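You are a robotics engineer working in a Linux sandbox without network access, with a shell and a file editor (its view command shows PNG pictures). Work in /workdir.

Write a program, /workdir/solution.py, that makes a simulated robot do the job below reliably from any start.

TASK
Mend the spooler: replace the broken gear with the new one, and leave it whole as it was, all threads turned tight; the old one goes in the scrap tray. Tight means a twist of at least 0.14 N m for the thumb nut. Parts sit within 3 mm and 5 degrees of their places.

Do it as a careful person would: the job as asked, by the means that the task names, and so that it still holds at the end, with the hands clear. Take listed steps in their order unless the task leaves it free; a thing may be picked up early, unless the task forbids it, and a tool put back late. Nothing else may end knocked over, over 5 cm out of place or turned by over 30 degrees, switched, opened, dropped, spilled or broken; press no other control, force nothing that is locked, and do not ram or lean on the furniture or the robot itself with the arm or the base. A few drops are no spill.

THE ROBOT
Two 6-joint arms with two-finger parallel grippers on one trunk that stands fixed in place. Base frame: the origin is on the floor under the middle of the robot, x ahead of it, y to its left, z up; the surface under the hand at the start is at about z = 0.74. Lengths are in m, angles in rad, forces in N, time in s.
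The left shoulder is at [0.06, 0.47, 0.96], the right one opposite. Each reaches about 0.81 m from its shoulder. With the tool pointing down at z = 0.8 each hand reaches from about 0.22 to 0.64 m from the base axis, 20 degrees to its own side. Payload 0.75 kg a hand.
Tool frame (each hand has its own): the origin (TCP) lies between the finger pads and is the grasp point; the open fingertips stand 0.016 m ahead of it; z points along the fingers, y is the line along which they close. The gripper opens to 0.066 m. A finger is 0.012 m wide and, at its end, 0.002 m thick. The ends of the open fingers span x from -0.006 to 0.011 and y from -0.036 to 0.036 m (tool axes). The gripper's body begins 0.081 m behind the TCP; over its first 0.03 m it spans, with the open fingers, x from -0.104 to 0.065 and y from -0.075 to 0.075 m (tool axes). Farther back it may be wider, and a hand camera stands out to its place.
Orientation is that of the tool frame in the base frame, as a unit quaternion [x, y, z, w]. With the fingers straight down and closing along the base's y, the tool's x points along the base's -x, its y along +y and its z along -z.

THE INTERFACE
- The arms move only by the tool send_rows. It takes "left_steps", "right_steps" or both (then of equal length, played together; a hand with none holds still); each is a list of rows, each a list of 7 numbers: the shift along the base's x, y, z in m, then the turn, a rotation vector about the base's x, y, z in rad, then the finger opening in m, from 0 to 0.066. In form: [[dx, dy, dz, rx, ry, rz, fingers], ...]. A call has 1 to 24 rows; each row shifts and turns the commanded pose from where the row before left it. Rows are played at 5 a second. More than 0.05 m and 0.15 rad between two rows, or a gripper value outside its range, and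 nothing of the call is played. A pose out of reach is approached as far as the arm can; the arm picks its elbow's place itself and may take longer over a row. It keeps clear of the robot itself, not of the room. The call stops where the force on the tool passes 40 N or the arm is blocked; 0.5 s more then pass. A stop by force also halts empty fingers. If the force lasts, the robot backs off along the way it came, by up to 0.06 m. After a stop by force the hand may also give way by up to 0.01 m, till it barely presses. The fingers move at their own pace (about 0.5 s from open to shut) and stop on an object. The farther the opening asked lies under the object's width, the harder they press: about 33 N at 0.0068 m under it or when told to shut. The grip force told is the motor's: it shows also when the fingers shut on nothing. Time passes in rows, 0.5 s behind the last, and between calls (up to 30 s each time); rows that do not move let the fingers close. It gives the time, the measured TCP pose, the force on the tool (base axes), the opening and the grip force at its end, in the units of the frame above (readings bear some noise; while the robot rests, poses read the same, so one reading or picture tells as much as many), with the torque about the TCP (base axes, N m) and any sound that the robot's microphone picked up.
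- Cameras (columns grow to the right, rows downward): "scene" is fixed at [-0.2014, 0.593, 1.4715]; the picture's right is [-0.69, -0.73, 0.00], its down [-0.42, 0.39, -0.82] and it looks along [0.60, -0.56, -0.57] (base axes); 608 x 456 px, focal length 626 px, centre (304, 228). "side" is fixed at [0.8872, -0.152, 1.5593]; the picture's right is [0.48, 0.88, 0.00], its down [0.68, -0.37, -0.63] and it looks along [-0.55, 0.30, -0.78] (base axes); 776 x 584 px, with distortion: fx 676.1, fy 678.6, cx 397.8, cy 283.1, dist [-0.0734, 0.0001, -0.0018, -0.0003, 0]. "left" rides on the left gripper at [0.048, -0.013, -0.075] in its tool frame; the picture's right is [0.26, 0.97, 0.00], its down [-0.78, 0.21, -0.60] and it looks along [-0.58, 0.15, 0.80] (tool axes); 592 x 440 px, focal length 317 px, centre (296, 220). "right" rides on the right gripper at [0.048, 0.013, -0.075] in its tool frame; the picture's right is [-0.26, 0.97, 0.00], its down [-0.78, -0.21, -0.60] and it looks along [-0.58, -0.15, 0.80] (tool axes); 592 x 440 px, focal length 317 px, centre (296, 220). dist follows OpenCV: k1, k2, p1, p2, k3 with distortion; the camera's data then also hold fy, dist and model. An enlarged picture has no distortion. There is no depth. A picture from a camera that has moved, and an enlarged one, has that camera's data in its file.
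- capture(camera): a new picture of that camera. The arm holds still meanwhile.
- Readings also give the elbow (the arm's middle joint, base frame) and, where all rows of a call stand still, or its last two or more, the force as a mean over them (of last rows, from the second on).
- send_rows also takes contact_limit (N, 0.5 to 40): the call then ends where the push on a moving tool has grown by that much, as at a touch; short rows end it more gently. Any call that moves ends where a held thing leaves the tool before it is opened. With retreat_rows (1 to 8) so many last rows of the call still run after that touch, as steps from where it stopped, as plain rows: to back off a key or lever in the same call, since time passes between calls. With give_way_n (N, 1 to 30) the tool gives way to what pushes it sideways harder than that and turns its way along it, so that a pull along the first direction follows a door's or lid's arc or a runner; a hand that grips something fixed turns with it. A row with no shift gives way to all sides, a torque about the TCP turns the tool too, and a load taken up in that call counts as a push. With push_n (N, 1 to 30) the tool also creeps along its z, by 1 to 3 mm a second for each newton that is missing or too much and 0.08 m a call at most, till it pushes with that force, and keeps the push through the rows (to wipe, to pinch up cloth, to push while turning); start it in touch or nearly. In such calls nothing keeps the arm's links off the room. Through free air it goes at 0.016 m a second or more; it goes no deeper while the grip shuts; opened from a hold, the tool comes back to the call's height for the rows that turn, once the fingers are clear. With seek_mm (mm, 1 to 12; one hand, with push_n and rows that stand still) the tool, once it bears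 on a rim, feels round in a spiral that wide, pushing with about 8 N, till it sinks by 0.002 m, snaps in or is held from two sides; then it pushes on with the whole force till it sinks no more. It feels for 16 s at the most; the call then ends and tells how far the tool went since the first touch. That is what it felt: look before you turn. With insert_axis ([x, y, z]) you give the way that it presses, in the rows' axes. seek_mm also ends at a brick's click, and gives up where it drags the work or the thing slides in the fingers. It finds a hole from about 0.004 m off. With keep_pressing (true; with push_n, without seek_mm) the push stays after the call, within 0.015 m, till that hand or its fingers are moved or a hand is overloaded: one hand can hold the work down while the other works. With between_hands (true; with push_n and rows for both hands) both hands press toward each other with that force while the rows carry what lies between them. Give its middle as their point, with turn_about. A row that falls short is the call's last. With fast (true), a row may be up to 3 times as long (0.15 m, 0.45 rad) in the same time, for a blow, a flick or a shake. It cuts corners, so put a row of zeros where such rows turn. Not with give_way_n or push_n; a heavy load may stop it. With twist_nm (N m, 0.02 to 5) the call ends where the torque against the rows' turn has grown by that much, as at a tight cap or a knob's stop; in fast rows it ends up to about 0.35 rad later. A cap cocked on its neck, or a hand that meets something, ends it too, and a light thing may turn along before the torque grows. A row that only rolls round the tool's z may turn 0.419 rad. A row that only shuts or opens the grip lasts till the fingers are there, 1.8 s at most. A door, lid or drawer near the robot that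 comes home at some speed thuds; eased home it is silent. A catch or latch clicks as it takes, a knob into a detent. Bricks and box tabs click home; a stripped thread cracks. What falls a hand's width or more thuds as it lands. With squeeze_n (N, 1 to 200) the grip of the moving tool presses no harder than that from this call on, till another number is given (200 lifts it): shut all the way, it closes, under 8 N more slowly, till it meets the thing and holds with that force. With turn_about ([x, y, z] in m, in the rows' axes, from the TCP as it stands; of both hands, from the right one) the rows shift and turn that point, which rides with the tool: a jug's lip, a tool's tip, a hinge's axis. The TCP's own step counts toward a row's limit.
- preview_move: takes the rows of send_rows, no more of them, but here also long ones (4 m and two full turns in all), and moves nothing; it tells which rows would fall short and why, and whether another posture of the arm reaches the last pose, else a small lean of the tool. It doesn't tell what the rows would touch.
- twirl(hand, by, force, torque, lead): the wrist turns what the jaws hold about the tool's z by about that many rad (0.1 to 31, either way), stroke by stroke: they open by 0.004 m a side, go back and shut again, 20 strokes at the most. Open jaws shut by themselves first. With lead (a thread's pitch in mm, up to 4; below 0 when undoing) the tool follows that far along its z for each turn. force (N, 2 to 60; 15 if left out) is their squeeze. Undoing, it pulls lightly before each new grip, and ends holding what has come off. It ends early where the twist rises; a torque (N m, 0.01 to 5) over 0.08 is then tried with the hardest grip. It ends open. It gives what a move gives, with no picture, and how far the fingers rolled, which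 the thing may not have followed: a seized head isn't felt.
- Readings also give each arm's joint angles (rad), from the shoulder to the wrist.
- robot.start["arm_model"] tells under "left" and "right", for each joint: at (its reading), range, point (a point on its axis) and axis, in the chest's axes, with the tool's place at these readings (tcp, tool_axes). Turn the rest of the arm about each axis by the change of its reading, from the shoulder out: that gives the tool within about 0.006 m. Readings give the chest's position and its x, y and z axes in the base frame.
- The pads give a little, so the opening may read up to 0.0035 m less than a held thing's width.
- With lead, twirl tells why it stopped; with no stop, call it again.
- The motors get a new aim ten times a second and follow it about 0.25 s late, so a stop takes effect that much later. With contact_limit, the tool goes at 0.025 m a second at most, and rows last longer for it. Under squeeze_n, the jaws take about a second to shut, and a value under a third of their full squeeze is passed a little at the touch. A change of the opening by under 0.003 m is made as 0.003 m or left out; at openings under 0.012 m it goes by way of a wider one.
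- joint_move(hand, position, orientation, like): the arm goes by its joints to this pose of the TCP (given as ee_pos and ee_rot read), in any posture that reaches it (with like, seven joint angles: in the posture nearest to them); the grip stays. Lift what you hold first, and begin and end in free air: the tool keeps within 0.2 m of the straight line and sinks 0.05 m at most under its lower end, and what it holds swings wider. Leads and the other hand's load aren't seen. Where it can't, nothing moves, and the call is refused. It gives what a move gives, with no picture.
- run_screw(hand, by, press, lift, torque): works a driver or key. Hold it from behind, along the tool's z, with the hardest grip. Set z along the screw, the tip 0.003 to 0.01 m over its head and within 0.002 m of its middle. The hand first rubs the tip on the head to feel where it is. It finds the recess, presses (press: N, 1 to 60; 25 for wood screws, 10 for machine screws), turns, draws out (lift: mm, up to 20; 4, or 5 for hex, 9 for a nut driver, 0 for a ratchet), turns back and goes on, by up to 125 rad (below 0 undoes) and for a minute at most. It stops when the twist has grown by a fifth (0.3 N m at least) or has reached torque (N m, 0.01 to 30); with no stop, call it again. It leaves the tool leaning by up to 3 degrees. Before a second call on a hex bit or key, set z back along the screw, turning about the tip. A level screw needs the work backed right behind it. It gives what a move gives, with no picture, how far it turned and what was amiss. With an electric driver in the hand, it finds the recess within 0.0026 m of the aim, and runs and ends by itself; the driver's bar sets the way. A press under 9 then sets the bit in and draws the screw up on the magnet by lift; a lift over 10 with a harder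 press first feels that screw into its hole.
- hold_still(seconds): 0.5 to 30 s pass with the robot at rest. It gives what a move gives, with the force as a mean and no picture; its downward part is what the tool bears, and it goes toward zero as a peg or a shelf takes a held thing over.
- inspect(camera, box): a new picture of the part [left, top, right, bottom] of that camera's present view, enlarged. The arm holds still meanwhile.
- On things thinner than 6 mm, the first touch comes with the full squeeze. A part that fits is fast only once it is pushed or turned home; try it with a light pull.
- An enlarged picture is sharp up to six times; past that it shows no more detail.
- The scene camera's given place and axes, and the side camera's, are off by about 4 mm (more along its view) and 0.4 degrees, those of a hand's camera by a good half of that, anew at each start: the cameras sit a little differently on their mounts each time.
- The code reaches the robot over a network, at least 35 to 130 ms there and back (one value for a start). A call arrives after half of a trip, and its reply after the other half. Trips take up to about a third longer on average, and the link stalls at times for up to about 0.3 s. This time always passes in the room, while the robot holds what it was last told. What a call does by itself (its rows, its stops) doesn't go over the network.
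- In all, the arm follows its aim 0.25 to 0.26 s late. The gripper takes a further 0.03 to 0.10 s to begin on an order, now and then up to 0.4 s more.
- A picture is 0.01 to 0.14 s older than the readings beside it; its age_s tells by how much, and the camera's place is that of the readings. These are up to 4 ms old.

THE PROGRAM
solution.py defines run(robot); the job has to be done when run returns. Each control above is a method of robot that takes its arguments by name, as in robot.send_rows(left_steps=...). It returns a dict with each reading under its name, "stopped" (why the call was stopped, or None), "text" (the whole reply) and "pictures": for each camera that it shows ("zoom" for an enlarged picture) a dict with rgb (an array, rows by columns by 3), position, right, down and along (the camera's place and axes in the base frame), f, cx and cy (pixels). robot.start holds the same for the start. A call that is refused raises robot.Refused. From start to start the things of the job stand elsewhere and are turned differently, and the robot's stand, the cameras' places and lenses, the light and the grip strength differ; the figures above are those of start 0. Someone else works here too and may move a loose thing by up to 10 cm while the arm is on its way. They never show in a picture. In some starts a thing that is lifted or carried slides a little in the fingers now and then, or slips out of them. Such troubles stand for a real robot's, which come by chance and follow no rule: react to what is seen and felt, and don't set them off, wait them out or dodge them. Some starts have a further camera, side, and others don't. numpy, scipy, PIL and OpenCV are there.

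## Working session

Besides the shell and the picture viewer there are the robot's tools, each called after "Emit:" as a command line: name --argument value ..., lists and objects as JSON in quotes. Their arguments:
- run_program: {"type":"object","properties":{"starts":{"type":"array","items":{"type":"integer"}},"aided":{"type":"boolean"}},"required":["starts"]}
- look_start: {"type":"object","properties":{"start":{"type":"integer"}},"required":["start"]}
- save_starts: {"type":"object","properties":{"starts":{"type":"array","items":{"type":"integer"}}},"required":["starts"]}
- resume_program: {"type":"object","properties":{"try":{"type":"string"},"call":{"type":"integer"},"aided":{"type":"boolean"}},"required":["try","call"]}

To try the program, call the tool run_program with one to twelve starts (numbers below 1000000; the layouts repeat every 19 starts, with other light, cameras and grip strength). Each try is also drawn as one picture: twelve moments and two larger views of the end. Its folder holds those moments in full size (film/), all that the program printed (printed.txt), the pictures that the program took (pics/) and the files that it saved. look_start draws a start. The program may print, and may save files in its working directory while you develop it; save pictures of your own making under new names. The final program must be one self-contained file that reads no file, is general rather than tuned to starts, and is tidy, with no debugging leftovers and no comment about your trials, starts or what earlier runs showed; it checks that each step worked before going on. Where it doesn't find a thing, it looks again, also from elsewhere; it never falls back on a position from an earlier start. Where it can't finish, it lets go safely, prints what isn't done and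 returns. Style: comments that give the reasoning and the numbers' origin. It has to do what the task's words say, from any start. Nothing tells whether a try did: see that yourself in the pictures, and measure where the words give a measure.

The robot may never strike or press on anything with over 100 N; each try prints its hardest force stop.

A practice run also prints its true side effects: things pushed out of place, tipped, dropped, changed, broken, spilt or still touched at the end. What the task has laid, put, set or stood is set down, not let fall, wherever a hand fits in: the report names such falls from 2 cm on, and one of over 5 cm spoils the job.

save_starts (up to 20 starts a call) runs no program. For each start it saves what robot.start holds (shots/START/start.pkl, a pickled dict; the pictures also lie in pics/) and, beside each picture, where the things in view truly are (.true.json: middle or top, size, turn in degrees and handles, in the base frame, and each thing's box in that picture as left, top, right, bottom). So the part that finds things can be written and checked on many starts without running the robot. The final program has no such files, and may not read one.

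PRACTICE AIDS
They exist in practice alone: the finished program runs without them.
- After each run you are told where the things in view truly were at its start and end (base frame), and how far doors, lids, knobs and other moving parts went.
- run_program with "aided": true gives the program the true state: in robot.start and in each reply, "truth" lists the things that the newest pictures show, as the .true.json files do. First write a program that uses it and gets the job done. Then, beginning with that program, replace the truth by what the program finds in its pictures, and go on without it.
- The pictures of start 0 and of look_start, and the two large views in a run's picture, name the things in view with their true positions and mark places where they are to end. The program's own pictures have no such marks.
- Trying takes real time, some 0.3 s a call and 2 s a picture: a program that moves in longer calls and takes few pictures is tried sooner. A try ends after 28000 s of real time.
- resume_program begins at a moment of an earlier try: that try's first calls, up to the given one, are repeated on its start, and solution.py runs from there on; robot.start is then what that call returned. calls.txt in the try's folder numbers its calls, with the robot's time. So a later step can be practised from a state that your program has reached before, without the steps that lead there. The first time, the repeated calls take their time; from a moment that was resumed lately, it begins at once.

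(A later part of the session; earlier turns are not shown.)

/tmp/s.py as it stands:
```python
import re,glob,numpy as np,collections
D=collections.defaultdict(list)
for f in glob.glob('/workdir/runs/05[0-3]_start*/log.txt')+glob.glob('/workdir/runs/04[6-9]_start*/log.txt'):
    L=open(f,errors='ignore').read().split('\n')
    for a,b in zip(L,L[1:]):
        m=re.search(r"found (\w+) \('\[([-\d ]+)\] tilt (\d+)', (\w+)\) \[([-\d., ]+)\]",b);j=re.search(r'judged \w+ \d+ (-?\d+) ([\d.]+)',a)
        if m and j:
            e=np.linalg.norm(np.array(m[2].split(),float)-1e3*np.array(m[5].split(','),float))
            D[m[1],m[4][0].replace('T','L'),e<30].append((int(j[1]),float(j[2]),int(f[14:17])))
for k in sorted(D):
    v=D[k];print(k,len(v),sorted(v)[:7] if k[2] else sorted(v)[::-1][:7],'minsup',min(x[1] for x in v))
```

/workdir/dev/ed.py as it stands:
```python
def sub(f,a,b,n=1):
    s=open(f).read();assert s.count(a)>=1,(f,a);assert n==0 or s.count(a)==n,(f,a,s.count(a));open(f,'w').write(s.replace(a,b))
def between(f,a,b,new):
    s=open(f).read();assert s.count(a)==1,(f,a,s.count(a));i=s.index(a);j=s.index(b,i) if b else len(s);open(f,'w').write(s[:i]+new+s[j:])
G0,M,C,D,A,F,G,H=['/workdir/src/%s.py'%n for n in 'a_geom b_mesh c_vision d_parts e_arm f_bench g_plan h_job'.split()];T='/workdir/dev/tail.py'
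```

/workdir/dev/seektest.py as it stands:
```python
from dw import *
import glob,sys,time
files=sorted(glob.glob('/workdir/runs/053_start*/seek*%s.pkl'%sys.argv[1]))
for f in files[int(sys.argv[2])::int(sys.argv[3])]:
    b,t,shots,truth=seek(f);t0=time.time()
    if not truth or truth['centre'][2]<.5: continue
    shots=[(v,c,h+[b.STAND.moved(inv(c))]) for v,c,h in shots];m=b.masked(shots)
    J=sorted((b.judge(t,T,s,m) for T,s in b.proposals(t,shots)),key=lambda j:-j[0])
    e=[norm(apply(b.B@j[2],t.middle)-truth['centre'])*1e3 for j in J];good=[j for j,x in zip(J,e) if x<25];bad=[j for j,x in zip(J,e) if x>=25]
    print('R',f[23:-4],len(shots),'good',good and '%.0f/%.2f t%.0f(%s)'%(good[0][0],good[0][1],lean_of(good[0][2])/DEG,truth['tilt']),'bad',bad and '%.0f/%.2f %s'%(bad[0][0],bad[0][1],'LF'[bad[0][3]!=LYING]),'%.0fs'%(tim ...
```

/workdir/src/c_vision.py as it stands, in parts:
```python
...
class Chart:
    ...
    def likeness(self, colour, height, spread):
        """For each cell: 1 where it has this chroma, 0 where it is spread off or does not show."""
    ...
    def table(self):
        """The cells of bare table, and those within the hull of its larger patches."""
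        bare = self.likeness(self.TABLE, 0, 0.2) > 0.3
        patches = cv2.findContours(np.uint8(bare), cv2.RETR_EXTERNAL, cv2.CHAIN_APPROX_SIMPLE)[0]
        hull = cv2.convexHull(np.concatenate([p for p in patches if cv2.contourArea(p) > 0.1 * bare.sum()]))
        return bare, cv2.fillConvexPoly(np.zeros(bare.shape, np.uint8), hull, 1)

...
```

```bash
cd /workdir && cat > /tmp/e1.py <<'EOF'
from ed import *
sub(C,'''        """The cells of bare table, and those within the hull of its larger patches."""
        bare = self.likeness(self.TABLE, 0, 0.2) > 0.3
        patches = cv2.findContours(np.uint8(bare), cv2.RETR_EXTERNAL, cv2.CHAIN_APPROX_SIMPLE)[0]
        hull = cv2.convexHull(np.concatenate([p for p in patches if cv2.contourArea(p) > 0.1 * bare.sum()]))
''','''        """The cells of bare table, and those within the hull of its larger patches. Strips under
        3 cm wide are left out of it: the table's own side shows as one."""
        bare = self.likeness(self.TABLE, 0, 0.2) > 0.3
        wide = cv2.morphologyEx(np.uint8(bare), cv2.MORPH_OPEN, np.ones((7, 7)))
        patches = cv2.findContours(wide, cv2.RETR_EXTERNAL, cv2.CHAIN_APPROX_SIMPLE)[0]
        hull = cv2.convexHull(np.concatenate([p for p in patches if cv2.contourArea(p) > 0.1 * wide.sum()]))
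''',1)
EOF
dev/py /tmp/e1.py; cat dev/dw.py; cat dev/tail.py
```

```text
import glob,os
os.chdir('/tmp')
for f in sorted(glob.glob('/workdir/src/*.py'))+['/workdir/dev/tail.py']:
    exec(compile(open(f).read(),f,'exec'))
from plot import panel,grid
def R(n,s=None): return sorted(glob.glob('/workdir/runs/%03d_start%s'%(n,'*' if s is None else s)))[-1]+'/'


# ======================= development wrapper =======================
import pickle,time,traceback,os,re
np.set_printoptions(precision=1,suppress=True,linewidth=250)
U=np.array([1e3,1e3,1e3,57.3,57.3,57.3])
LOG=[None,None]
def log(*a):
    t='[%d] '%(LOG[1].n if LOG[1] else 0)+' '.join(str(x) for x in a)
    if LOG[0]: LOG[0].write(t+'\n');LOG[0].flush()
    else: print(t)
class Dev:
    def __init__(s,robot): s.r=robot;s.b=s.carried=None;s.n=0;s.pics=[];s.start=robot.start;s.Refused=robot.Refused;s.time=0;s.truth={t['name']:t for t in robot.start.get('truth',[])}
    def __getattr__(s,k):
        f=getattr(s.r,k)
        def g(**kw):
            s.n+=1;r=f(**kw);s.last=r;s.time=r.get('time_s',s.time)
            if k in('capture','inspect'): s.pics.append(r['pictures'])
            for t in r.get('truth',[]):
                o=s.truth.get(t['name']);b=s.b;held=[TRUE.get(h.held.name,h.held.name) for h in b.hands if h.held] if b else []
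                if held and t['name'] in held: s.carried=t['name']
                elif o and 'centre' in t and 'centre' in o and norm(np.subtract(o['centre'],t['centre']))>0.008 and (t['name']!=s.carried or t['tilt']>25): log('!! TRUTH moved',t['name'],o['centre'],'->',t['centre'],'yaw',t['yaw'],'tilt',t['tilt'])
                if not held and t['name']==s.carried: s.carried=None
            s.truth.update({t['name']:t for t in r.get('truth',[]) if 'centre' in t})
            if "out of reach" in r.get("text",""): log("!! short:",re.search("out of reach.*",r["text"])[0][:200])
            if r.get('stopped'): log('!! stopped:',r['stopped'][:200])
            if r.get('heard'): log('!! heard:',r['heard'])
            return r
        return g
def drawfit(view,guesses,gamma=0.8,text=''):
    im=np.ascontiguousarray(np.uint8(255*(view.rgb[...,::-1]/255.)**gamma))
    for g in guesses:
        for o in g.outlines:
            if o.view is not view: continue
            _,px,_=o.placed(g.T)
            w=o.misses(g.T,1.5*view.blur)[1] if hasattr(o,'found') else np.ones(len(px))
            for p,v in list(zip(px,w))[::2]:
                cv2.circle(im,tuple(np.int32(p*16)),12,(0,255,0) if v>0.4 else (255,0,255),-1,cv2.LINE_AA,4)
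    cv2.putText(im,text,(5,im.shape[0]-8),0,.55,(0,255,255),2)
    return im
def allthings(b): return [b.plate,b.leaflet,b.tray,b.new,b.old,b.cover,b.nut,b.crank,b.cone,*b.wheels]
def state(b):
    H=[{a:(v.__dict__ if a=='chain' else v.name if a=='held' and v else v) for a,v in h.__dict__.items() if a!='robot'} for h in b.hands]
    return dict(n=b.robot.n,B=b.B,P=b.P,H=H,bare=b.bare,top=b.top,active=b.active and b.active.side,names=[t.name for t in b.things],step=getattr(b,'step',-1),
                T=[{k:v for k,v in t.__dict__.items() if k in('T','grip','slack','last','hold')} for t in allthings(b)])
def restore(robot,S):
    st=pickle.load(open('/workdir/shots/8/start.pkl','rb'));robot.start,keep=st,robot.start;b=Mechanic(robot);robot.start=keep
    robot.n,b.B,b.P,b.bare,b.step=S['n'],S['B'],S['P'],S['bare'],S['step'];b.located=True
    b.top=S['top'] if 'top' in S or b.bare is None and S.setdefault('top',None) else b.bare is not None and Chart.table(type('X',(),dict(TABLE=0,likeness=lambda s,*a:b.bare*1.))())[1]
    by={t.name:t for t in allthings(b)};b.things=[by[n] for n in S['names']]
    for t,v in zip(allthings(b),S['T']): t.__dict__.update(v)
    for h,d in zip(b.hands,S['H']):
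        if h.side==S['active']: b.active=h
        for a,v in d.items():
            if a=='chain': h.chain.__dict__.update(v)
            elif a=='held' and v: h.held=by[v]
            else: setattr(h,a,v)
    return b
TRUE={'cone':'winding cone','crank':'spooler crank','cover':'gear cover'}
def tru(b,t):
    x=b.robot.truth.get(TRUE.get(t.name,t.name));return x and '%s y%s t%s'%(x['centre'],x['yaw'],x['tilt'])
def wrapm(cls,name):
    def deco(f):
        old=getattr(cls,name);setattr(cls,name,lambda s,*a,**k:f(old,s,*a,**k))
    return deco
def short(t): return {'spooler':'plate','crank gear':'W1','spindle gear':'W2','broken gear':'old','new gear':'new','thumb nut':'nut','scrap tray':'tray'}.get(t.name,t.name)
@wrapm(Bench,'look')
def _(old,b,h,focus=None,reach=0):
    S=pickle.dumps(state(b));b.robot.pics=[];t0=time.process_time();seen=old(b,h,focus,reach);n=b.robot.n;G=b.guesses;p=G[b.plate];f=focus or b.plate
    if LOG[0]: pickle.dump((S,b.robot.pics,h.side,focus and focus.name,reach),open('look%04d.pkl'%n,'wb'))
    g=G[f];R=np.kron(np.eye(2),(h.mount if h.held is f else inv(p.T))[:3,:3])
    log('look',h.side[0],short(f),'OK' if seen else 'NOT SEEN','%.1fs'%(time.process_time()-t0),'dP',gap(p.T,p.prior)*U,' '.join('%s %.2f/%d'%(short(t),x.support,x.count) for t,x in G.items() if x.shown>30),
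        *(['| d',R@gap(g.T,g.prior if h.held is f else p.T@inv(p.prior)@g.prior)*U] if focus else []),*(['inhand',apply(f.grip,f.hold)*1e3] if h.held is f else []))
    if LOG[0]:
        for k,v in enumerate(b.views): cv2.imwrite('f%04d_%d.jpg'%(n,k),drawfit(v,G.values(),text=f'{n} {h.side} {short(f)}'))
    return seen
@wrapm(Hand,'advance')
def _(old,h,goal,point=(0,0,0),**k):
    tr=[(h.miss(goal,point),h.force)];of=h.follow
    def fo(*a,**kk): of(*a,**kk);tr.append((h.miss(goal,point),h.force))
    h.follow=fo
    try: left=old(h,goal,point,**k)
    finally: del h.follow
    log('advance left %.1f'%(left*1e3),'xy',tr[-1][0][:2]*1e3,'z/F',' '.join('%.1f/%.0f'%(-m[2]*1e3,f[2]) for m,f in tr));return left
MOVES=[]
@wrapm(Hand,'follow')
def _(old,h,path,rest=0,pressing=False,**k):
    d=dict(n=h.robot.n,side=h.side,held=h.held and h.held.name,q0=h.q,a0=h.aimed(),bias=h.bias,path=np.array(path[-3:]),rows=len(path),rest=rest,pressing=pressing,F0=h.force)
    old(h,path,rest,pressing,**k);d.update(q1=h.q,a1=h.aimed(),F1=h.force,J=h.chain.forward(h.q)[1]);MOVES.append(d)
@wrapm(Hand,'settle')
def _(old,h,goal,point=(0,0,0),*a,**k):
    n=h.robot.n;old(h,goal,point,*a,**k);log('  settle',h.robot.n-n,h.miss(goal,point)*U)
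@wrapm(Hand,'press')
def _(old,h,force,point):
    n=h.robot.n;f=h.force[2];z=h.tool[2,3];os_=h.send;tr=[];T0=h.tool
    def se(*a,**k):
        os_(*a,**k);tr.append('%.1f/%.0f'%((h.tool[2,3]-z)*1e3,h.force[2]))
        if 0: log('    ',h.force,(h.aimed()-h.q)*1e3,gap(h.tool,T0)*U,'tau',h.chain.forward(h.q)[1].T@np.r_[h.force,h.robot.last[h.side+'_wrist_torque']],'w %.1f'%(h.width*1e3))
    h.send=se
    try: r=old(h,force,point)
    finally: del h.send
    log('press F %.1f ->'%f,*tr,'snapped',h.snapped);return r
@wrapm(Hand,'roll')
def _(old,h,a,**k):
    T=h.tool;old(h,a,**k);log('  roll %.2f twist %.2f lag %.3f w %.1f'%(a,h.twist,h.winding(h.aimed())-h.winding(h.q),h.width*1e3),'drift',gap(h.tool,T)[:3]*1e3,'F',h.force)
@wrapm(Hand,'grip')
def _(old,h,w,**k):
    old(h,w,**k)
    if w==0: log('grip w %.1f'%(h.width*1e3),'force',h.robot.last.get(h.side+'_grasp_force'),k)
def descr(T):
    return '%s hd %.0f lean %.0f'%(np.round(T[:3,3]*1e3).astype(int),yaw_of(T@DOWN)/DEG,lean_of(T@DOWN)/DEG)
@wrapm(Planner,'plan')
def _(old,b,part,*a):
    t0=time.process_time();c=old(b,part,*a)
    if c:
        h,g,T=c;d=b.obstacles(part);ends=([b.place(part)@g] if part.T is not None else [])+[b.B@T@g]
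        log('plan',short(part),h.side,' -> '.join('%s s%.3f c%.0f'%(descr(e),h.stretch(e),1e3*clearance(e,part.opening,d[d[:,2]>apply(e,[.003,0,.0165])[2]-.0005])) for e in ends),'%.1fs'%(time.process_time()-t0))
    else: log('plan',short(part),'NONE %.1fs'%(time.process_time()-t0))
    return c
@wrapm(Planner,'travel')
def _(old,b,h,goal,width=None):
    n=b.robot.n;old(b,h,goal,width);log('travel',h.side[0],descr(goal),'calls',b.robot.n-n,'miss',gap(h.within_reach(goal),h.tool)*U)
def pd(b,t,T): return '%s tilt %.0f'%(np.round(apply(b.B@T,t.middle)*1e3).astype(int),lean_of(T)/DEG)
JUDGED=[]
def flush(b,t):
    if JUDGED: log('judged',short(t),len(JUDGED),' | '.join('%.0f %.2f %s %s'%(j[0],j[1],pd(b,t,j[2]),'L' if j[3]==LYING else 'F') for j in sorted(JUDGED,key=lambda j:-j[0])[:3]),'TRUE',tru(b,t))
    JUDGED.clear()
@wrapm(Scout,'judge')
def _(old,b,*a):
    r=old(b,*a);JUDGED.append(r);return r
@wrapm(Scout,'proposals')
def _(old,b,t,shots):
    flush(b,t)
    if LOG[0]: pickle.dump((state(b),t.name,[(dict(rgb=v.rgb,f=v.f,cx=v.centre[0]+.5,cy=v.centre[1]+.5,position=v.camera[:3,3],right=v.camera[:3,0],down=v.camera[:3,1],along=v.camera[:3,2]),c,[m.__dict__ for m in h]) for v,c,h in shots],b.robot.truth.get(TRUE.get(t.name,t.name))),open('seek%04d_%s.pkl'%(b.robot.n,short(t)),'wb'))
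    return old(b,t,shots)
@wrapm(Scout,'pick_out')
def _(old,b,t,shots):
    t0=time.process_time();old(b,t,shots);flush(b,t);log('!! found' if t.last is not None and b.step>0 else 'found',short(t),t.T is not None and (pd(b,t,t.T),t.slack==LYING),tru(b,t),'%.0fs'%(time.process_time()-t0))
def seek(path):
    S,name,sh,truth=pickle.load(open(path,'rb'));b=restore(Dev(Fake([])),S);shots=[]
    for v,c,h in sh:
        ms=[Mesh.__new__(Mesh) for m in h]
        for m,d in zip(ms,h): m.__dict__.update(d)
        shots.append((View(v),c,ms))
    return b,[t for t in allthings(b) if t.name==name][0],shots,truth
@wrapm(Scout,'find_leaflet')
def _(old,b,shots):
    old(b,shots);log('leaflet',b.leaflet.T is not None and (apply(b.place(b.leaflet),[.0965,0,0])*1e3,yaw_of(b.place(b.leaflet))/DEG-90),tru(b,b.leaflet))
    if LOG[0]: cv2.imwrite('bare.png',np.uint8(np.clip(Chart(b.masked(shots),b.B[2,3]).likeness(Chart.TABLE,0,.2)*170+85,0,255))[::-1,::-1])
@wrapm(Mechanic,'sits')
def _(old,b,h,part,target):
    r=old(b,h,part,target);g=b.guesses[part];log('sits',short(part),r,gap(inv(b.guesses[b.plate].T)@g.T,target)*U,tru(b,part));return r
@wrapm(Mechanic,'recover')
def _(old,b):
    log('!! RECOVER');old(b)
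DROPS=[]
def drop(b,h,height,tilt=0):
    p=h.held;h.go(h.within_reach(raised(h.tool,height)));log('!! INJECT drop',p.name,tilt)
    if tilt:
        c=apply(h.tool@p.grip,p.middle);out=unit((c-h.shoulder)*[1,1,0]);R=shift(*c)@pose(rot(np.cross(out,UP)*tilt*DEG))@shift(*-c);T=R@h.tool
        T=raised(T,max(b.B[2,3]+.02-min(undersides(T,.066).min(),apply(T@p.grip,p.dots)[:,2].min()),0));h.go(raised(h.tool,.03))
        try: h.go(h.within_reach(T),rest=2)
        except Retry: pass
    rows=[[0,0,0,0,0,0,min(h.width+.012,.066)]]*3;h.note(b.robot.send_rows(**{h.side+'_steps':rows}));h.send([h.aim]*6)
@wrapm(Mechanic,'pick')
def _(old,b,h,part,grip):
    lying=part.slack==LYING;old(b,h,part,grip)
    for d in DROPS:
        if d[0]==b.step and d[1]=='pick': DROPS.remove(d);drop(b,h,d[2]);break
@wrapm(Mechanic,'lay')
def _(old,b,h,part,target):
    for d in DROPS:
        if d[0]==b.step and d[1]=='lay': DROPS.remove(d);b.travel(h,b.carrying(h,target,.02));drop(b,h,d[2],TILT);break
    return old(b,h,part,target)
@wrapm(Mechanic,'insert')
def _(old,b,h,part,target,*a):
    for d in DROPS:
        if d[0]==b.step and d[1]=='insert': DROPS.remove(d);b.travel(h,shift(*d[3])@b.carrying(h,target,part.engaged+.01));drop(b,h,0);break
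    return old(b,h,part,target,*a)
class Fake:
    Refused=Exception
    def __init__(s,pics): s.p=list(pics);s.start={}
    def capture(s,**k): return dict(pictures=s.p.pop(0))
    inspect=capture
def replay(path):
    S,pics,side,focus,reach=pickle.load(open(path,'rb'));b=restore(Dev(Fake(pics)),pickle.loads(S));h=b.hands[side=='right']
    return b,h,focus and [t for t in allthings(b) if t.name==focus][0],reach
_print=print
def print(*a,**k):
    _print(*a,**k)
    if LOG[0]: log('!! PRINT',*a)
def run(robot):
    robot=Dev(robot);LOG[:]=open('log.txt','w'),robot;t0=time.time();c0=time.process_time()
    rng=np.random.default_rng(int(abs(np.array(robot.start['left_joint angles'])).sum()*1e5+robot.start['pictures']['left']['rgb'].sum())%2**31)
    for k in rng.permutation(len(MENU))[:INJECT]: DROPS.append((*MENU[k],rng.uniform(.005,.025)*(MENU[k][1]!='pick' or MENU[k][0]>4),(*rng.normal(0,.006,2),0)))
    log('cwd',os.getcwd(),'DROPS',DROPS)
    try:
        if RESUME: b=restore(robot,pickle.load(open(RESUME,'rb')))
        else: b=Mechanic(robot);b.step=0;b.persist(b.begin,True);log('B',b.B[:3,3]*1e3,yaw_of(b.B)/DEG,tru(b,b.nut),'zero',[h.zero/DEG for h in b.hands])
        steps=b.steps()[1:];robot.b=b
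        for k in range(b.step,STOP):
            b.step=k;pickle.dump(state(b),open('mark%d.pkl'%k,'wb'));log('=== STEP',k,steps[k][0],'t',robot.time)
            b.persist(steps[k][1],True)
        b.withdraw(b.active);print('DONE')
    except Exception as e:
        log(traceback.format_exc());print('FAILED',repr(e))
        try: b.persist(b.stand_down,False)
        except Exception: log(traceback.format_exc())
    pickle.dump(MOVES,open('moves.pkl','wb'))
    print('calls',robot.n,'sim %.0f real %.0f cpu %.0f'%(robot.time,time.time()-t0,time.process_time()-c0))
```

```bash
cd /workdir && (timeout 560 dev/py dev/seektest.py cone 0 2 > /tmp/s0.txt 2>&1 & timeout 560 dev/py dev/seektest.py cone 1 2 > /tmp/s1.txt 2>&1; wait); cat /tmp/s0.txt /tmp/s1.txt | sort | cut -c1-140
```

```text
R 20/seek0111_cone 3 good 312/0.77 t102(101) bad 11/0.38 F 7s
R 20/seek0116_cone 2 good 230/0.71 t102(101) bad 0/0.00 F 4s
R 22/seek0116_cone 3 good 320/0.78 t102(101) bad 6/0.29 F 8s
R 22/seek0122_cone 2 good 225/0.68 t102(101) bad -2/0.24 F 6s
R 23/seek0119_cone 3 good 307/0.75 t102(101) bad 9/0.31 F 7s
R 23/seek0124_cone 2 good 221/0.68 t102(101) bad -11/0.20 F 7s
R 23/seek1154_cone 3 good 288/0.75 t102(101) bad 9/0.31 F 7s
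R 23/seek1160_cone 2 good 230/0.70 t102(101) bad 4/0.28 F 6s
R 24/seek0114_cone 3 good 306/0.75 t102(101) bad 4/0.26 F 9s
R 24/seek0121_cone 2 good [] bad 21/0.45 F 5s
R 25/seek0117_cone 3 good 296/0.73 t102(101) bad 0/0.00 F 6s
R 25/seek0122_cone 2 good 216/0.68 t102(101) bad 21/0.43 F 4s
R 25/seek1069_cone 3 good 301/0.79 t102(101) bad 0/0.00 F 6s
R 25/seek1076_cone 2 good [] bad 0/0.00 F 1s
R 25/seek1100_cone 8 good 132/0.71 t102(101) bad 60/0.36 F 16s
R 25/seek1105_cone 2 good [] bad 9/0.44 F 6s
R 25/seek1112_cone 2 good [] bad 0/0.00 F 2s
R 25/seek1137_cone 8 good 155/0.68 t102(101) bad 35/0.31 F 20s
R 25/seek1144_cone 2 good [] bad 37/0.36 F 6s
R 27/seek0112_cone 3 good 249/0.73 t102(101) bad 23/0.61 F 7s
R 27/seek0117_cone 2 good -27/0.08 t102(101) bad 0/0.00 F 6s
R 27/seek0122_cone 2 good [] bad -4/0.09 F 7s
R 27/seek0146_cone 8 good 257/0.73 t102(101) bad -3/0.24 L 16s
R 27/seek0169_cone 8 good 154/0.69 t102(101) bad -11/0.19 F 18s
R 27/seek0192_cone 8 good 206/0.72 t102(101) bad -5/0.21 F 14s
R 29/seek0114_cone 3 good 278/0.70 t102(101) bad 21/0.40 F 9s
R 29/seek0119_cone 2 good [] bad -10/0.22 F 6s
R 29/seek0125_cone 2 good [] bad 3/0.27 F 7s
R 29/seek0148_cone 8 good 259/0.78 t102(101) bad 11/0.29 F 17s
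R 29/seek0155_cone 2 good 195/0.64 t102(101) bad 1/0.26 F 7s
R 31/seek0108_cone 3 good 300/0.79 t102(101) bad 10/0.29 F 7s
R 31/seek0113_cone 2 good 226/0.68 t102(101) bad 1/0.26 F 5s
R 31/seek1087_cone 3 good 242/0.69 t102(101) bad 10/0.34 F 8s
R 31/seek1093_cone 2 good [] bad 28/0.49 L 6s
R 31/seek1111_cone 3 good [] bad 5/0.31 F 6s
R 31/seek1118_cone 2 good 119/0.76 t102(101) bad 4/0.30 F 6s
R 31/seek1124_cone 2 good [] bad 3/0.27 F 7s
R 31/seek1142_cone 3 good [] bad 4/0.30 F 5s
R 31/seek1150_cone 2 good [] bad 11/0.33 F 7s
R 31/seek1174_cone 8 good 291/0.85 t102(101) bad -0/0.25 L 16s
R 31/seek1198_cone 8 good 248/0.85 t102(101) bad 2/0.26 L 21s
R 31/seek1222_cone 8 good 333/0.86 t102(101) bad 43/0.32 L 12s
R 33/seek0139_cone 3 good 321/0.83 t37(35) bad -1/0.23 F 7s
R 33/seek0144_cone 2 good 221/0.79 t37(35) bad 0/0.00 F 4s
R 35/seek0120_cone 3 good 286/0.76 t102(101) bad 5/0.29 F 8s
R 35/seek0127_cone 2 good [] bad 1/0.26 F 6s
R 35/seek0132_cone 2 good [] bad 0/0.00 F 7s
R 35/seek0157_cone 8 good 260/0.84 t102(101) bad -25/0.19 L 14s
R 35/seek0163_cone 2 good 214/0.67 t102(101) bad 7/0.34 F 6s
[0] judged cone 10 230 0.71 [539 259 760] tilt 102 L | 0 0.00 [ 520 -130  824] tilt 0 F | 0 0.00 [ 520 -130  830] tilt 0 F TRUE None
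[0] judged cone 12 216 0.68 [496 436 763] tilt 102 L | 21 0.43 [448 334 788] tilt 99 F | 19 0.39 [449 338 797] tilt 100 F TRUE None
[0] judged cone 12 221 0.79 [459 298 784] tilt 37 L | 147 0.68 [460 297 786] tilt 34 F | 0 0.00 [375 -25 824] tilt 0 F TRUE None
[0] judged cone 12 296 0.73 [496 436 763] tilt 102 L | 0 0.00 [371  22 825] tilt 0 F | 0 0.00 [371  22 831] tilt 0 F TRUE None
[0] judged cone 12 301 0.79 [541 405 763] tilt 102 L | 0 0.00 [371  22 825] tilt 0 F | 0 0.00 [371  22 831] tilt 0 F TRUE None
[0] judged cone 12 9 0.44 [520 427 823] tilt 37 F | 9 0.44 [520 427 829] tilt 37 F | 8 0.42 [520 427 817] tilt 37 F TRUE None
[0] judged cone 14 -10 0.22 [555 -85 794] tilt 102 F | -14 0.18 [567  32 767] tilt 102 F | -16 0.00 [ 425 -287  806] tilt 61 F TRUE None
[0] judged cone 14 3 0.27 [571  26 819] tilt 38 F | 0 0.00 [ 425 -287  800] tilt 61 F | 0 0.00 [ 425 -287  806] tilt 61 F TRUE None
[0] judged cone 15 0 0.00 [ 327 -239  817] tilt 32 F | 0 0.00 [ 327 -239  823] tilt 32 F | 0 0.00 [ 327 -239  829] tilt 32 F TRUE None
[0] judged cone 15 1 0.26 [464 -66 793] tilt 102 F | -1 0.24 [483  89 767] tilt 102 F | -6 0.14 [ 328 -239  829] tilt 32 F TRUE None
[0] judged cone 15 11 0.33 [ 371 -118  835] tilt 11 F | 6 0.29 [ 371 -118  829] tilt 11 F | 3 0.27 [ 372 -118  824] tilt 8 F TRUE None
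[0] judged cone 15 154 0.69 [454 321 762] tilt 102 L | -11 0.19 [487  19 792] tilt 0 F | -22 0.19 [444 306 784] tilt 37 L TRUE None
[0] judged cone 15 230 0.70 [ 339 -255  761] tilt 102 L | 196 0.70 [ 339 -255  763] tilt 102 F | 194 0.70 [ 339 -255  763] tilt 102 F TRUE N
[0] judged cone 15 257 0.73 [350 419 760] tilt 102 L | -3 0.24 [344 395 782] tilt 37 L | -24 0.20 [447  13 787] tilt 37 F TRUE None
[0] judged cone 15 3 0.27 [ 375 -126  835] tilt 0 F | 2 0.26 [ 375 -126  829] tilt 0 F | -11 0.19 [384 -48 817] tilt 0 F TRUE None
[0] judged cone 15 307 0.75 [ 281 -336  759] tilt 102 L | 9 0.31 [ 377 -119  809] tilt 37 F | 8 0.32 [ 381 -101  798] tilt 37 F TRUE None
[0] judged cone 15 37 0.36 [431 -13 789] tilt 93 F | 27 0.34 [441 -15 771] tilt 95 F | 0 0.25 [426   4 792] tilt 102 F TRUE None
[0] judged cone 16 221 0.68 [ 281 -337  759] tilt 102 L | -11 0.20 [418 -72 834] tilt 0 F | -11 0.20 [418 -72 822] tilt 0 F TRUE None
[0] judged cone 16 288 0.75 [ 339 -254  762] tilt 102 L | 251 0.75 [ 339 -254  763] tilt 102 F | 251 0.75 [ 339 -254  763] tilt 102 F TRUE N
[0] judged cone 16 321 0.83 [458 297 784] tilt 37 L | 255 0.78 [460 297 786] tilt 34 F | -1 0.23 [388  68 792] tilt 0 F TRUE None
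[0] judged cone 17 -4 0.09 [410 382 827] tilt 34 F | -12 0.00 [409 382 821] tilt 34 F | -13 0.00 [409 382 815] tilt 34 F TRUE None
[0] judged cone 17 0 0.00 [409 382 814] tilt 34 F | 0 0.00 [409 382 820] tilt 34 F | 0 0.00 [409 382 826] tilt 34 F TRUE None
[0] judged cone 17 195 0.64 [ 289 -354  762] tilt 102 L | 1 0.26 [ 375 -125  825] tilt 0 F | -1 0.24 [ 375 -125  837] tilt 0 F TRUE None
[0] judged cone 17 206 0.72 [454 321 762] tilt 102 L | -5 0.21 [483  18 792] tilt 0 F | -19 0.19 [477 -73 825] tilt 0 F TRUE None
[0] judged cone 17 278 0.70 [ 395 -302  762] tilt 102 L | 21 0.40 [ 443 -111  802] tilt 9 F | 11 0.36 [447 -67 802] tilt 35 F TRUE None
[0] judged cone 17 28 0.49 [ 581 -320  761] tilt 102 L | 1 0.25 [385 -41 803] tilt 0 F | 0 0.00 [ 354 -363  814] tilt 37 F TRUE None
[0] judged cone 17 306 0.75 [ 272 -224  761] tilt 102 L | 4 0.26 [449   6 791] tilt 104 F | -7 0.23 [454  40 780] tilt 102 F TRUE None
[0] judged cone 17 333 0.86 [ 480 -246  761] tilt 102 L | 59 0.35 [ 477 -238  784] tilt 37 L | 43 0.32 [ 479 -225  787] tilt 0 L TRUE None
[0] judged cone 18 119 0.76 [ 382 -399  761] tilt 102 L | 29 0.38 [ 371 -390  783] tilt 37 L | 4 0.30 [391 -60 765] tilt 102 F TRUE None
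[0] judged cone 18 132 0.71 [541 406 763] tilt 102 L | 60 0.36 [435 -15 789] tilt 92 F | 57 0.36 [440 -20 779] tilt 90 F TRUE None
[0] judged cone 18 155 0.68 [536 409 759] tilt 102 L | 35 0.31 [430  86 787] tilt 104 F | 35 0.32 [430 -10 789] tilt 87 F TRUE None
[0] judged cone 18 21 0.45 [433 151 795] tilt 105 F | 6 0.30 [399 169 819] tilt 40 F | 0 0.00 [371  22 825] tilt 0 F TRUE None
[0] judged cone 18 225 0.68 [ 302 -295  760] tilt 102 L | -2 0.24 [498 -86 792] tilt 102 F | -6 0.19 [526  23 765] tilt 102 F TRUE None
[0] judged cone 18 226 0.68 [ 339 -420  761] tilt 102 L | 1 0.26 [ 374 -125  830] tilt 0 F | -1 0.24 [ 456 -156  815] tilt 37 F TRUE None
[0] judged cone 18 242 0.69 [ 381 -399  761] tilt 102 L | 10 0.34 [390 -82 775] tilt 98 F | 5 0.32 [390 -63 765] tilt 102 F TRUE None
[0] judged cone 18 248 0.85 [ 479 -245  761] tilt 102 L | 2 0.26 [675 233 783] tilt 37 L | -25 0.17 [658 235 786] tilt 0 L TRUE None
[0] judged cone 18 249 0.73 [349 420 760] tilt 102 L | 23 0.61 [369 114 785] tilt 13 F | 19 0.57 [362  71 794] tilt 105 F TRUE None
[0] judged cone 18 259 0.78 [ 289 -354  762] tilt 102 L | 11 0.29 [468 -99 793] tilt 102 F | -5 0.24 [459 -84 769] tilt 113 F TRUE None
[0] judged cone 18 286 0.76 [ 275 -281  761] tilt 102 L | 5 0.29 [376  36 818] tilt 0 F | 3 0.27 [363  -9 793] tilt 102 F TRUE None
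[0] judged cone 18 291 0.85 [ 381 -399  761] tilt 102 L | 51 0.35 [ 377 -391  783] tilt 37 L | -0 0.25 [ 380 -376  786] tilt 0 L TRUE None
[0] judged cone 18 300 0.79 [ 339 -419  761] tilt 102 L | 10 0.29 [ 445 -233  803] tilt 95 F | 10 0.39 [389 -68 763] tilt 103 F TRUE None
[0] judged cone 18 312 0.77 [539 259 760] tilt 102 L | 11 0.38 [627 -50 800] tilt 96 F | 9 0.40 [ 628 -103  766] tilt 102 F TRUE None
[0] judged cone 18 320 0.78 [ 302 -295  760] tilt 102 L | 6 0.29 [ 381 -113  813] tilt 34 F | -2 0.24 [384 -93 801] tilt 37 F TRUE None
[0] judged cone 18 4 0.30 [ 373 -255  804] tilt 99 F | 3 0.29 [ 476 -156  765] tilt 102 F | -6 0.19 [ 375 -126  829] tilt 0 F TRUE None
[0] judged cone 18 5 0.31 [ 370 -260  803] tilt 101 F | 4 0.32 [ 476 -152  765] tilt 102 F | -2 0.23 [445 -73 787] tilt 37 F TRUE None
[0] judged cone 6 0 0.00 [371  22 825] tilt 0 F | 0 0.00 [371  22 831] tilt 0 F | 0 0.00 [371  22 837] tilt 0 F TRUE None
[0] judged cone 6 0 0.00 [371  22 825] tilt 0 F | 0 0.00 [371  22 831] tilt 0 F | 0 0.00 [371  22 837] tilt 0 F TRUE None
```

```bash
cd /workdir && cat src/a_geom.py src/b_mesh.py src/d_parts.py
```

```text
import copy
from functools import partial

import cv2
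import numpy as np
from scipy.spatial.transform import Rotation

MM = 0.001
DEG = np.pi / 180
UP = np.array([0.0, 0.0, 1.0])


# ---------------------------------------------------------------- poses (4 x 4 matrices)

def rot(vector):
    return cv2.Rodrigues(np.array(vector, float))[0]


def rotvec(matrix):
    return cv2.Rodrigues(np.array(matrix, float))[0].ravel()


def pose(R=np.eye(3), p=(0, 0, 0)):
    T = np.eye(4)
    T[:3, :3], T[:3, 3] = R, p
    return T


def shift(x=0.0, y=0.0, z=0.0):
    return pose(p=(x, y, z))


def spin(x=0.0, y=0.0, z=0.0):
    return pose(rot([x, y, z]))


def raised(T, height):
    return shift(z=height) @ T


def inv(T):
    return pose(T[:3, :3].T, -T[:3, :3].T @ T[:3, 3])


def apply(T, points):
    points = np.asarray(points, float)
    return (points.reshape(-1, 3) @ T[:3, :3].T + T[:3, 3]).reshape(points.shape)


def nudged(T, step):
    """T shifted by step[:3] and turned about its own origin by step[3:], in the outer axes."""
    return pose(rot(step[3:]) @ T[:3, :3], T[:3, 3] + step[:3])


def gap(A, B):
    """The step that nudges B to A."""
    return np.r_[A[:3, 3] - B[:3, 3], rotvec(A[:3, :3] @ B[:3, :3].T)]


def norm(v):
    return np.linalg.norm(v, axis=-1)


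def unit(v):
    return v / np.maximum(norm(v), 1e-12)[..., None]


def wrap(angle, period=2 * np.pi):
    return (angle + period / 2) % period - period / 2


def yaw_of(T):
    return np.arctan2(T[1, 0] - T[0, 1], T[0, 0] + T[1, 1])


def lean_of(T):
    return np.arccos(np.clip(T[2, 2], -1, 1))


def swing(a, b):
    """The shortest rotation from direction a to direction b."""
    axis = np.cross(a, b)
    return rot(unit(axis) * np.arctan2(norm(axis), a @ b))


# ---------------------------------------------------------------- shapes of the things

# Typical RGB of each surface where it faces up. Only the direction of the contrast between two
# surfaces is used, so the light and the colour cast matter little.
PAINTS = {"table": (118, 135, 158), "teal": (35, 80, 102), "cream": (200, 185, 160),
          "white": (200, 195, 195), "red": (150, 32, 36), "wood": (195, 155, 110),
          "brass": (140, 95, 20), "orange": (185, 80, 35), "grey": (62, 60, 62),
          "steel": (120, 120, 125), "glass": (110, 138, 135), "black": (18, 18, 18),
          "paper": (190, 180, 175)}
PAINT_INDEX = {name: i for i, name in enumerate(PAINTS)}
PAINT_RGB = np.array(list(PAINTS.values()), float)


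class Mesh:
    """Flat four-sided faces, and the edges between them."""

    def __init__(self, quads, paint, edges, sides):
        self.quads, self.paint, self.edges, self.sides = quads, paint, edges, sides
        self.normals = unit(np.cross(quads[:, 2] - quads[:, 0], quads[:, 3] - quads[:, 1]))
        bend = (self.normals[sides[:, 0]] * self.normals[sides[:, 1]]).sum(1)
        self.sharp = bend < np.cos(32 * DEG)
        self.opaque = paint[0] != PAINT_INDEX["glass"]
        self.low, self.high = quads.min((0, 1)), quads.max((0, 1))

    def __add__(self, other):
        return Mesh(np.r_[self.quads, other.quads], np.r_[self.paint, other.paint],
                    np.r_[self.edges, other.edges], np.r_[self.sides, other.sides + len(self.quads)])

    def moved(self, T):
        other = copy.copy(self)
        other.quads, other.edges = apply(T, self.quads), apply(T, self.edges)
        other.normals = self.normals @ T[:3, :3].T
        other.fronts = (other.normals * other.quads[:, 0]).sum(1) < 0    # facing the origin
        return other

    def dots(self, spacing):
        """Points spread over the faces, for judging distances."""
        longest = norm(self.quads - np.roll(self.quads, 1, axis=1)).max(1)
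        steps, found = np.ceil(longest / spacing).astype(int), []
        for count in np.unique(steps):
            u, v = np.mgrid[0:1:(count + 1) * 1j, 0:1:(count + 1) * 1j].reshape(2, -1)
            blend = np.c_[(1 - u) * (1 - v), u * (1 - v), u * v, (1 - u) * v]
            found.append((blend @ self.quads[steps == count]).reshape(-1, 3))
        found = np.concatenate(found)
        return found[np.unique(np.rint(found / spacing), axis=0, return_index=True)[1]]


def joined(meshes):
    return sum(meshes[1:], meshes[0])


def loft(rings, paint):
    """A skin over rings of points (mm). The rings run anticlockwise, and follow each other
    outward along the underside, up the flank and inward along the top."""
    a = np.array(rings, float) * MM
    b = np.roll(a, -1, axis=1)
    face = np.arange((len(a) - 1) * a.shape[1]).reshape(len(a) - 1, -1)
    quads = np.stack([a[:-1], b[:-1], b[1:], a[1:]], 2).reshape(-1, 4, 3)
    edges = np.r_[np.stack([a[1:-1], b[1:-1]], 2).reshape(-1, 2, 3),
                  np.stack([a[:-1], a[1:]], 2).reshape(-1, 2, 3)]
    sides = np.r_[np.stack([face[:-1], face[1:]], 2).reshape(-1, 2),
                  np.stack([np.roll(face, 1, axis=1), face], 2).reshape(-1, 2)]
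    return Mesh(quads, np.full(len(quads), PAINT_INDEX[paint]), edges, sides)


def ring(radius, z, y=0.0, angles=np.arange(40) * 9 * DEG):
    return np.c_[radius * np.cos(angles), y + radius * np.sin(angles), np.full(len(angles), z)]


def lathe(profile, paint, y=0.0):
    """A turned body from its (radius, height) profile."""
    return loft([ring(r, z, y) for r, z in profile], paint)


def rounded(x, y0, y1, corner, z):
    """A rectangle from -x to x and y0 to y1 with round corners."""
    arc = np.linspace(0, 90 * DEG, 7 if corner else 1)
    centres = [(x - corner, y1 - corner), (corner - x, y1 - corner),
               (corner - x, y0 + corner), (x - corner, y0 + corner)]
    return np.concatenate([ring(corner, z, cy, arc + k * 90 * DEG) + (cx, 0, 0)
                           for k, (cx, cy) in enumerate(centres)])


def capped(rings, paint):
    """A solid from its rings, closed at both ends."""
    ends = [np.broadcast_to(np.mean(r, 0), np.shape(r)) for r in (rings[0], rings[-1])]
    return loft([ends[0], *rings, ends[1]], paint)


def block(x, y0, y1, z0, z1, paint, corner=0.0):
    return capped([rounded(x, y0, y1, corner, z) for z in (z0, z1)], paint)


def gear(teeth, under, top, paint, tip=2.05):
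    """A module 2 gear, 12 mm thick, with a tooth on its x axis. under and top are the turned
    profiles of its two faces; tip is how far the teeth pass the pitch circle."""
    half = np.array([-2.1, -1.53, -0.66, 0.66, 1.53, 2.1])
    radii = teeth + np.minimum([-2.45, 0, 2.05, 2.05, 0, -2.45], np.reshape(tip, (-1, 1)))
    radii = np.broadcast_to(radii, (teeth, 6))
    angles = (np.arange(teeth)[:, None] * 2 * np.pi / teeth + half / radii).ravel()
    profile = [*under, (radii.ravel(), 0), (radii.ravel(), 12), *top]
    return loft([ring(r, z, angles=angles) for r, z in profile], paint)


def stroke(points, z, width=1.3):
    """A pen line through (x, y) points."""
    points = np.array(points, float)
    ends = unit(np.diff(points, axis=0))
    along = unit(np.r_[ends[:1], ends[1:] + ends[:-1], ends[-1:]])
    side = np.c_[along[:, 1], -along[:, 0]] * width / 2
    middle = np.r_[points, points[::-1]]
    outline = middle + np.r_[side, -side[::-1]]
    return loft([np.c_[p, np.full(len(p), h)] for p, h in
                 ((outline, z), (outline, z + 0.02), (middle, z + 0.02))], "white")




# ---------------------------------------------------------------- the spooler and the other things
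# All sizes are in mm and were measured in close pictures. The bench frame has its origin on the
# table under the nut, z up and y toward the crank. A part's origin is the middle of its bore,
# in its underside.

CRANK_Y, SPINDLE_Y, PIN_YS = 58.0, -38.0, (-68.0, 104.0)
PITCH = 2 * np.pi / 22    # from tooth to tooth of the gear that is changed


def lettering():
    """The bold strokes of "HAND SPOOLER" on the plate: sharp edges that show in most views."""
    top, foot, arc = 3.2, -3.2, np.linspace(-90, 90, 7) * DEG

    def bowl(y, x0, x1, width):
        r = (x1 - x0) / 2
        return [(x0, y), *np.c_[x0 + r + r * np.sin(arc), y - width + 0.9 * r * (1 - np.cos(arc))], (x1, y)]

    lines = [[(foot, y), (top, y)] for y in (2.65, -1.4, -10.45, -14.7, -17.1, -32.2, -52.6, -58.25, -64.3)]
    lines += [[(x, y), (x, y - 4.3)] for x, y in ((0.15, 2.8), (-2.7, -52.5), (-2.7, -58.3), (0, -58.2), (2.7, -58.3))]
    lines += [[(foot, -3.35), (top, -5.6)], [(foot, -8.3), (top, -6.1)], [(2.9, -10.9), (-2.9, -14.3)],
              [(-0.4, -66.6), (foot, -68.6)],
              bowl(-17.1, -2.7, 2.7, 4.45), bowl(-32.2, -0.5, 2.7, 3.95), bowl(-64.3, -0.3, 2.7, 4.2)]
    lines += [ring(2.7, 0, y, np.linspace(0, 2 * np.pi, 17))[:, :2] for y in (-40.65, -47.7)]
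    return joined([stroke(np.add(line, (-38.1, 0.9)), 14.1, 1.2) for line in lines])


def plate():
    """What is screwed to the table: the plate, its tabs, the end posts, the washer and the axle."""
    meshes = [block(47.65, -87.75, 119.4, 0, 13.15, "teal", 13.6), lettering(),
              block(12, -110, -87.75, 0, 4.7, "teal"), block(12, 119.4, 142, 0, 4.7, "teal"),
              lathe([(9, 14), (9, 15.4), (0, 15.4)], "brass"),
              lathe([(5, 15.4), (5, 29), (3.8, 30.2), (3, 30.2), (3, 43.45), (1.65, 44.8), (0, 44.8)], "steel")]
    for y in PIN_YS:
        meshes += [lathe([(6, 14), (6, 29.5), (0, 29.5)], "teal", y),
                   lathe([(3, 29.5), (3, 37.8), (2, 38.8), (0, 38.8)], "steel", y)]
    return joined(meshes)


def wheel(teeth, hub):
    """The crank's or the spindle's gear with its shaft."""
    rim = teeth - 5.65
    return (gear(teeth, [(0, 0)], [(rim, 12), (rim, 10.5), (0, 10.5)], "cream")
            + lathe([(hub, 10.5), (hub, 20.5), (hub - 1.5, 22), (6, 22), (6, 33), (5, 34), (0, 34)], "cream"))


def idler(paint, tip=2.05):
    face = [(16.35, 0), (16.35, 1.5), (9.2, 1.5), (9.2, 0), (5.3, 0)]
    return gear(22, face[::-1], [(r, 12 - z) for r, z in face] + [(5.3, 0)], paint, tip)


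def cover():
    """A clear strip, built of five fields with a hole in each."""
    holes = [(PIN_YS[0], 3.4), (SPINDLE_Y, 8.4), (0, 3.4), (CRANK_Y, 10.4), (PIN_YS[1], 3.4)]
    cuts, fields = [-78, -55, -17, 29, 85, 114], []
    angles = (np.arange(24) * 15 - 45) * DEG
    for (y, r), a, b in zip(holes, cuts, cuts[1:]):
        corners = [(17, a, 0), (17, b, 0), (-17, b, 0), (-17, a, 0), (17, a, 0)]
        rim = np.concatenate([np.linspace(p, q, 6, endpoint=False) for p, q in zip(corners, corners[1:])])
        bore = ring(r, 0, y, angles)
        fields.append(loft([bore + 6 * UP, bore, rim, rim + 6 * UP, bore + 6 * UP, bore], "glass"))
    return joined(fields)


def nut():
    return lathe([(3.25, 0), (7, 0), (7, 3.7), (10.85, 3.7), (10.85, 12.55), (10.35, 13.05),
                  (3.25, 13.05), (3.25, 0)], "brass")


def crank():
    return joined([lathe([(0, 0), (10.8, 0), (10.8, 21.6), (0, 21.6)], "red"),
                   block(6.6, 0, 48, 16, 21.58, "red"),
                   lathe([(0, 16), (9, 16), (9, 21.6), (0, 21.6)], "red", 48),
                   lathe([(0, 25), (9, 25), (9, 51), (6, 54), (0, 54)], "wood", 48)])


def cone():
    return lathe([(0, 0), (11.2, 0), (11.2, 14), (28, 14), (29.25, 15), (29.25, 16), (28, 17), (19.6, 17),
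                  (13.75, 93.3), (12.25, 96), (0, 96)], "white")


def tray():
    """Its long side lies along y. The walls run into the floor in a curve."""
    walls = [(50, 0), (50, 31), (48, 31), (48, 27), (47, 12), (44.8, 7.5), (41, 4.8), (35, 4)]
    return capped([rounded(x, -x - 10, x + 10, max(x - 40, 1), z) for x, z in walls], "red")


def leaflet(length=297):
    """An A3 board that leans back, toward x, from its foot along y. It is built of tiles, since a
    face that reaches behind the camera is not drawn."""
    top = length * np.array([np.sin(27 * DEG), 0, np.cos(27 * DEG)])
    return joined([capped([rounded(1.5, y, y + 70, 0, 0) + top * k / 5 for k in range(6)], "paper")
                   for y in range(-210, 210, 70)])


def stand():
    """The robot's own stand in the base frame: the space that preview_move keeps the hands out of."""
    return joined([block(60, y, y + 100, 740, 826, "black") for y in range(-600, 600, 100)]).moved(shift(x=0.113))


def fingers(width):
    """The two fingers in the tool frame, as the hand's camera sees them."""
    tip = [(-1.9, 0, 16.3), (8, 0, 16.6), (8, 1.73, 16.6), (-1.9, 1.73, 16.3)]
    root = [(-19.9, 5, -34), (20.4, 5, -34), (18.1, 24.2, -34), (-19.9, 24.2, -34)]
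    return paired([root, tip], width)


def knuckles(width):
    """A rough hull of what lies behind the fingers; it only marks what cannot be seen."""
    levels = ((-22, 21, 7, -60), (-20, 27, 6.5, -50), (-18, 26, 6, -43), (-16, 20, 5, -33))
    return paired([[(a, y, z), (b, y, z), (b, y + 22, z), (a, y + 22, z)] for a, b, y, z in levels], width)


def paired(rings, width):
    rings = np.array(rings, float) + (0, width / 2 / MM, 0)
    return capped(list(rings), "black") + capped(list(rings[:, ::-1] * (1, -1, 1)), "black")
```

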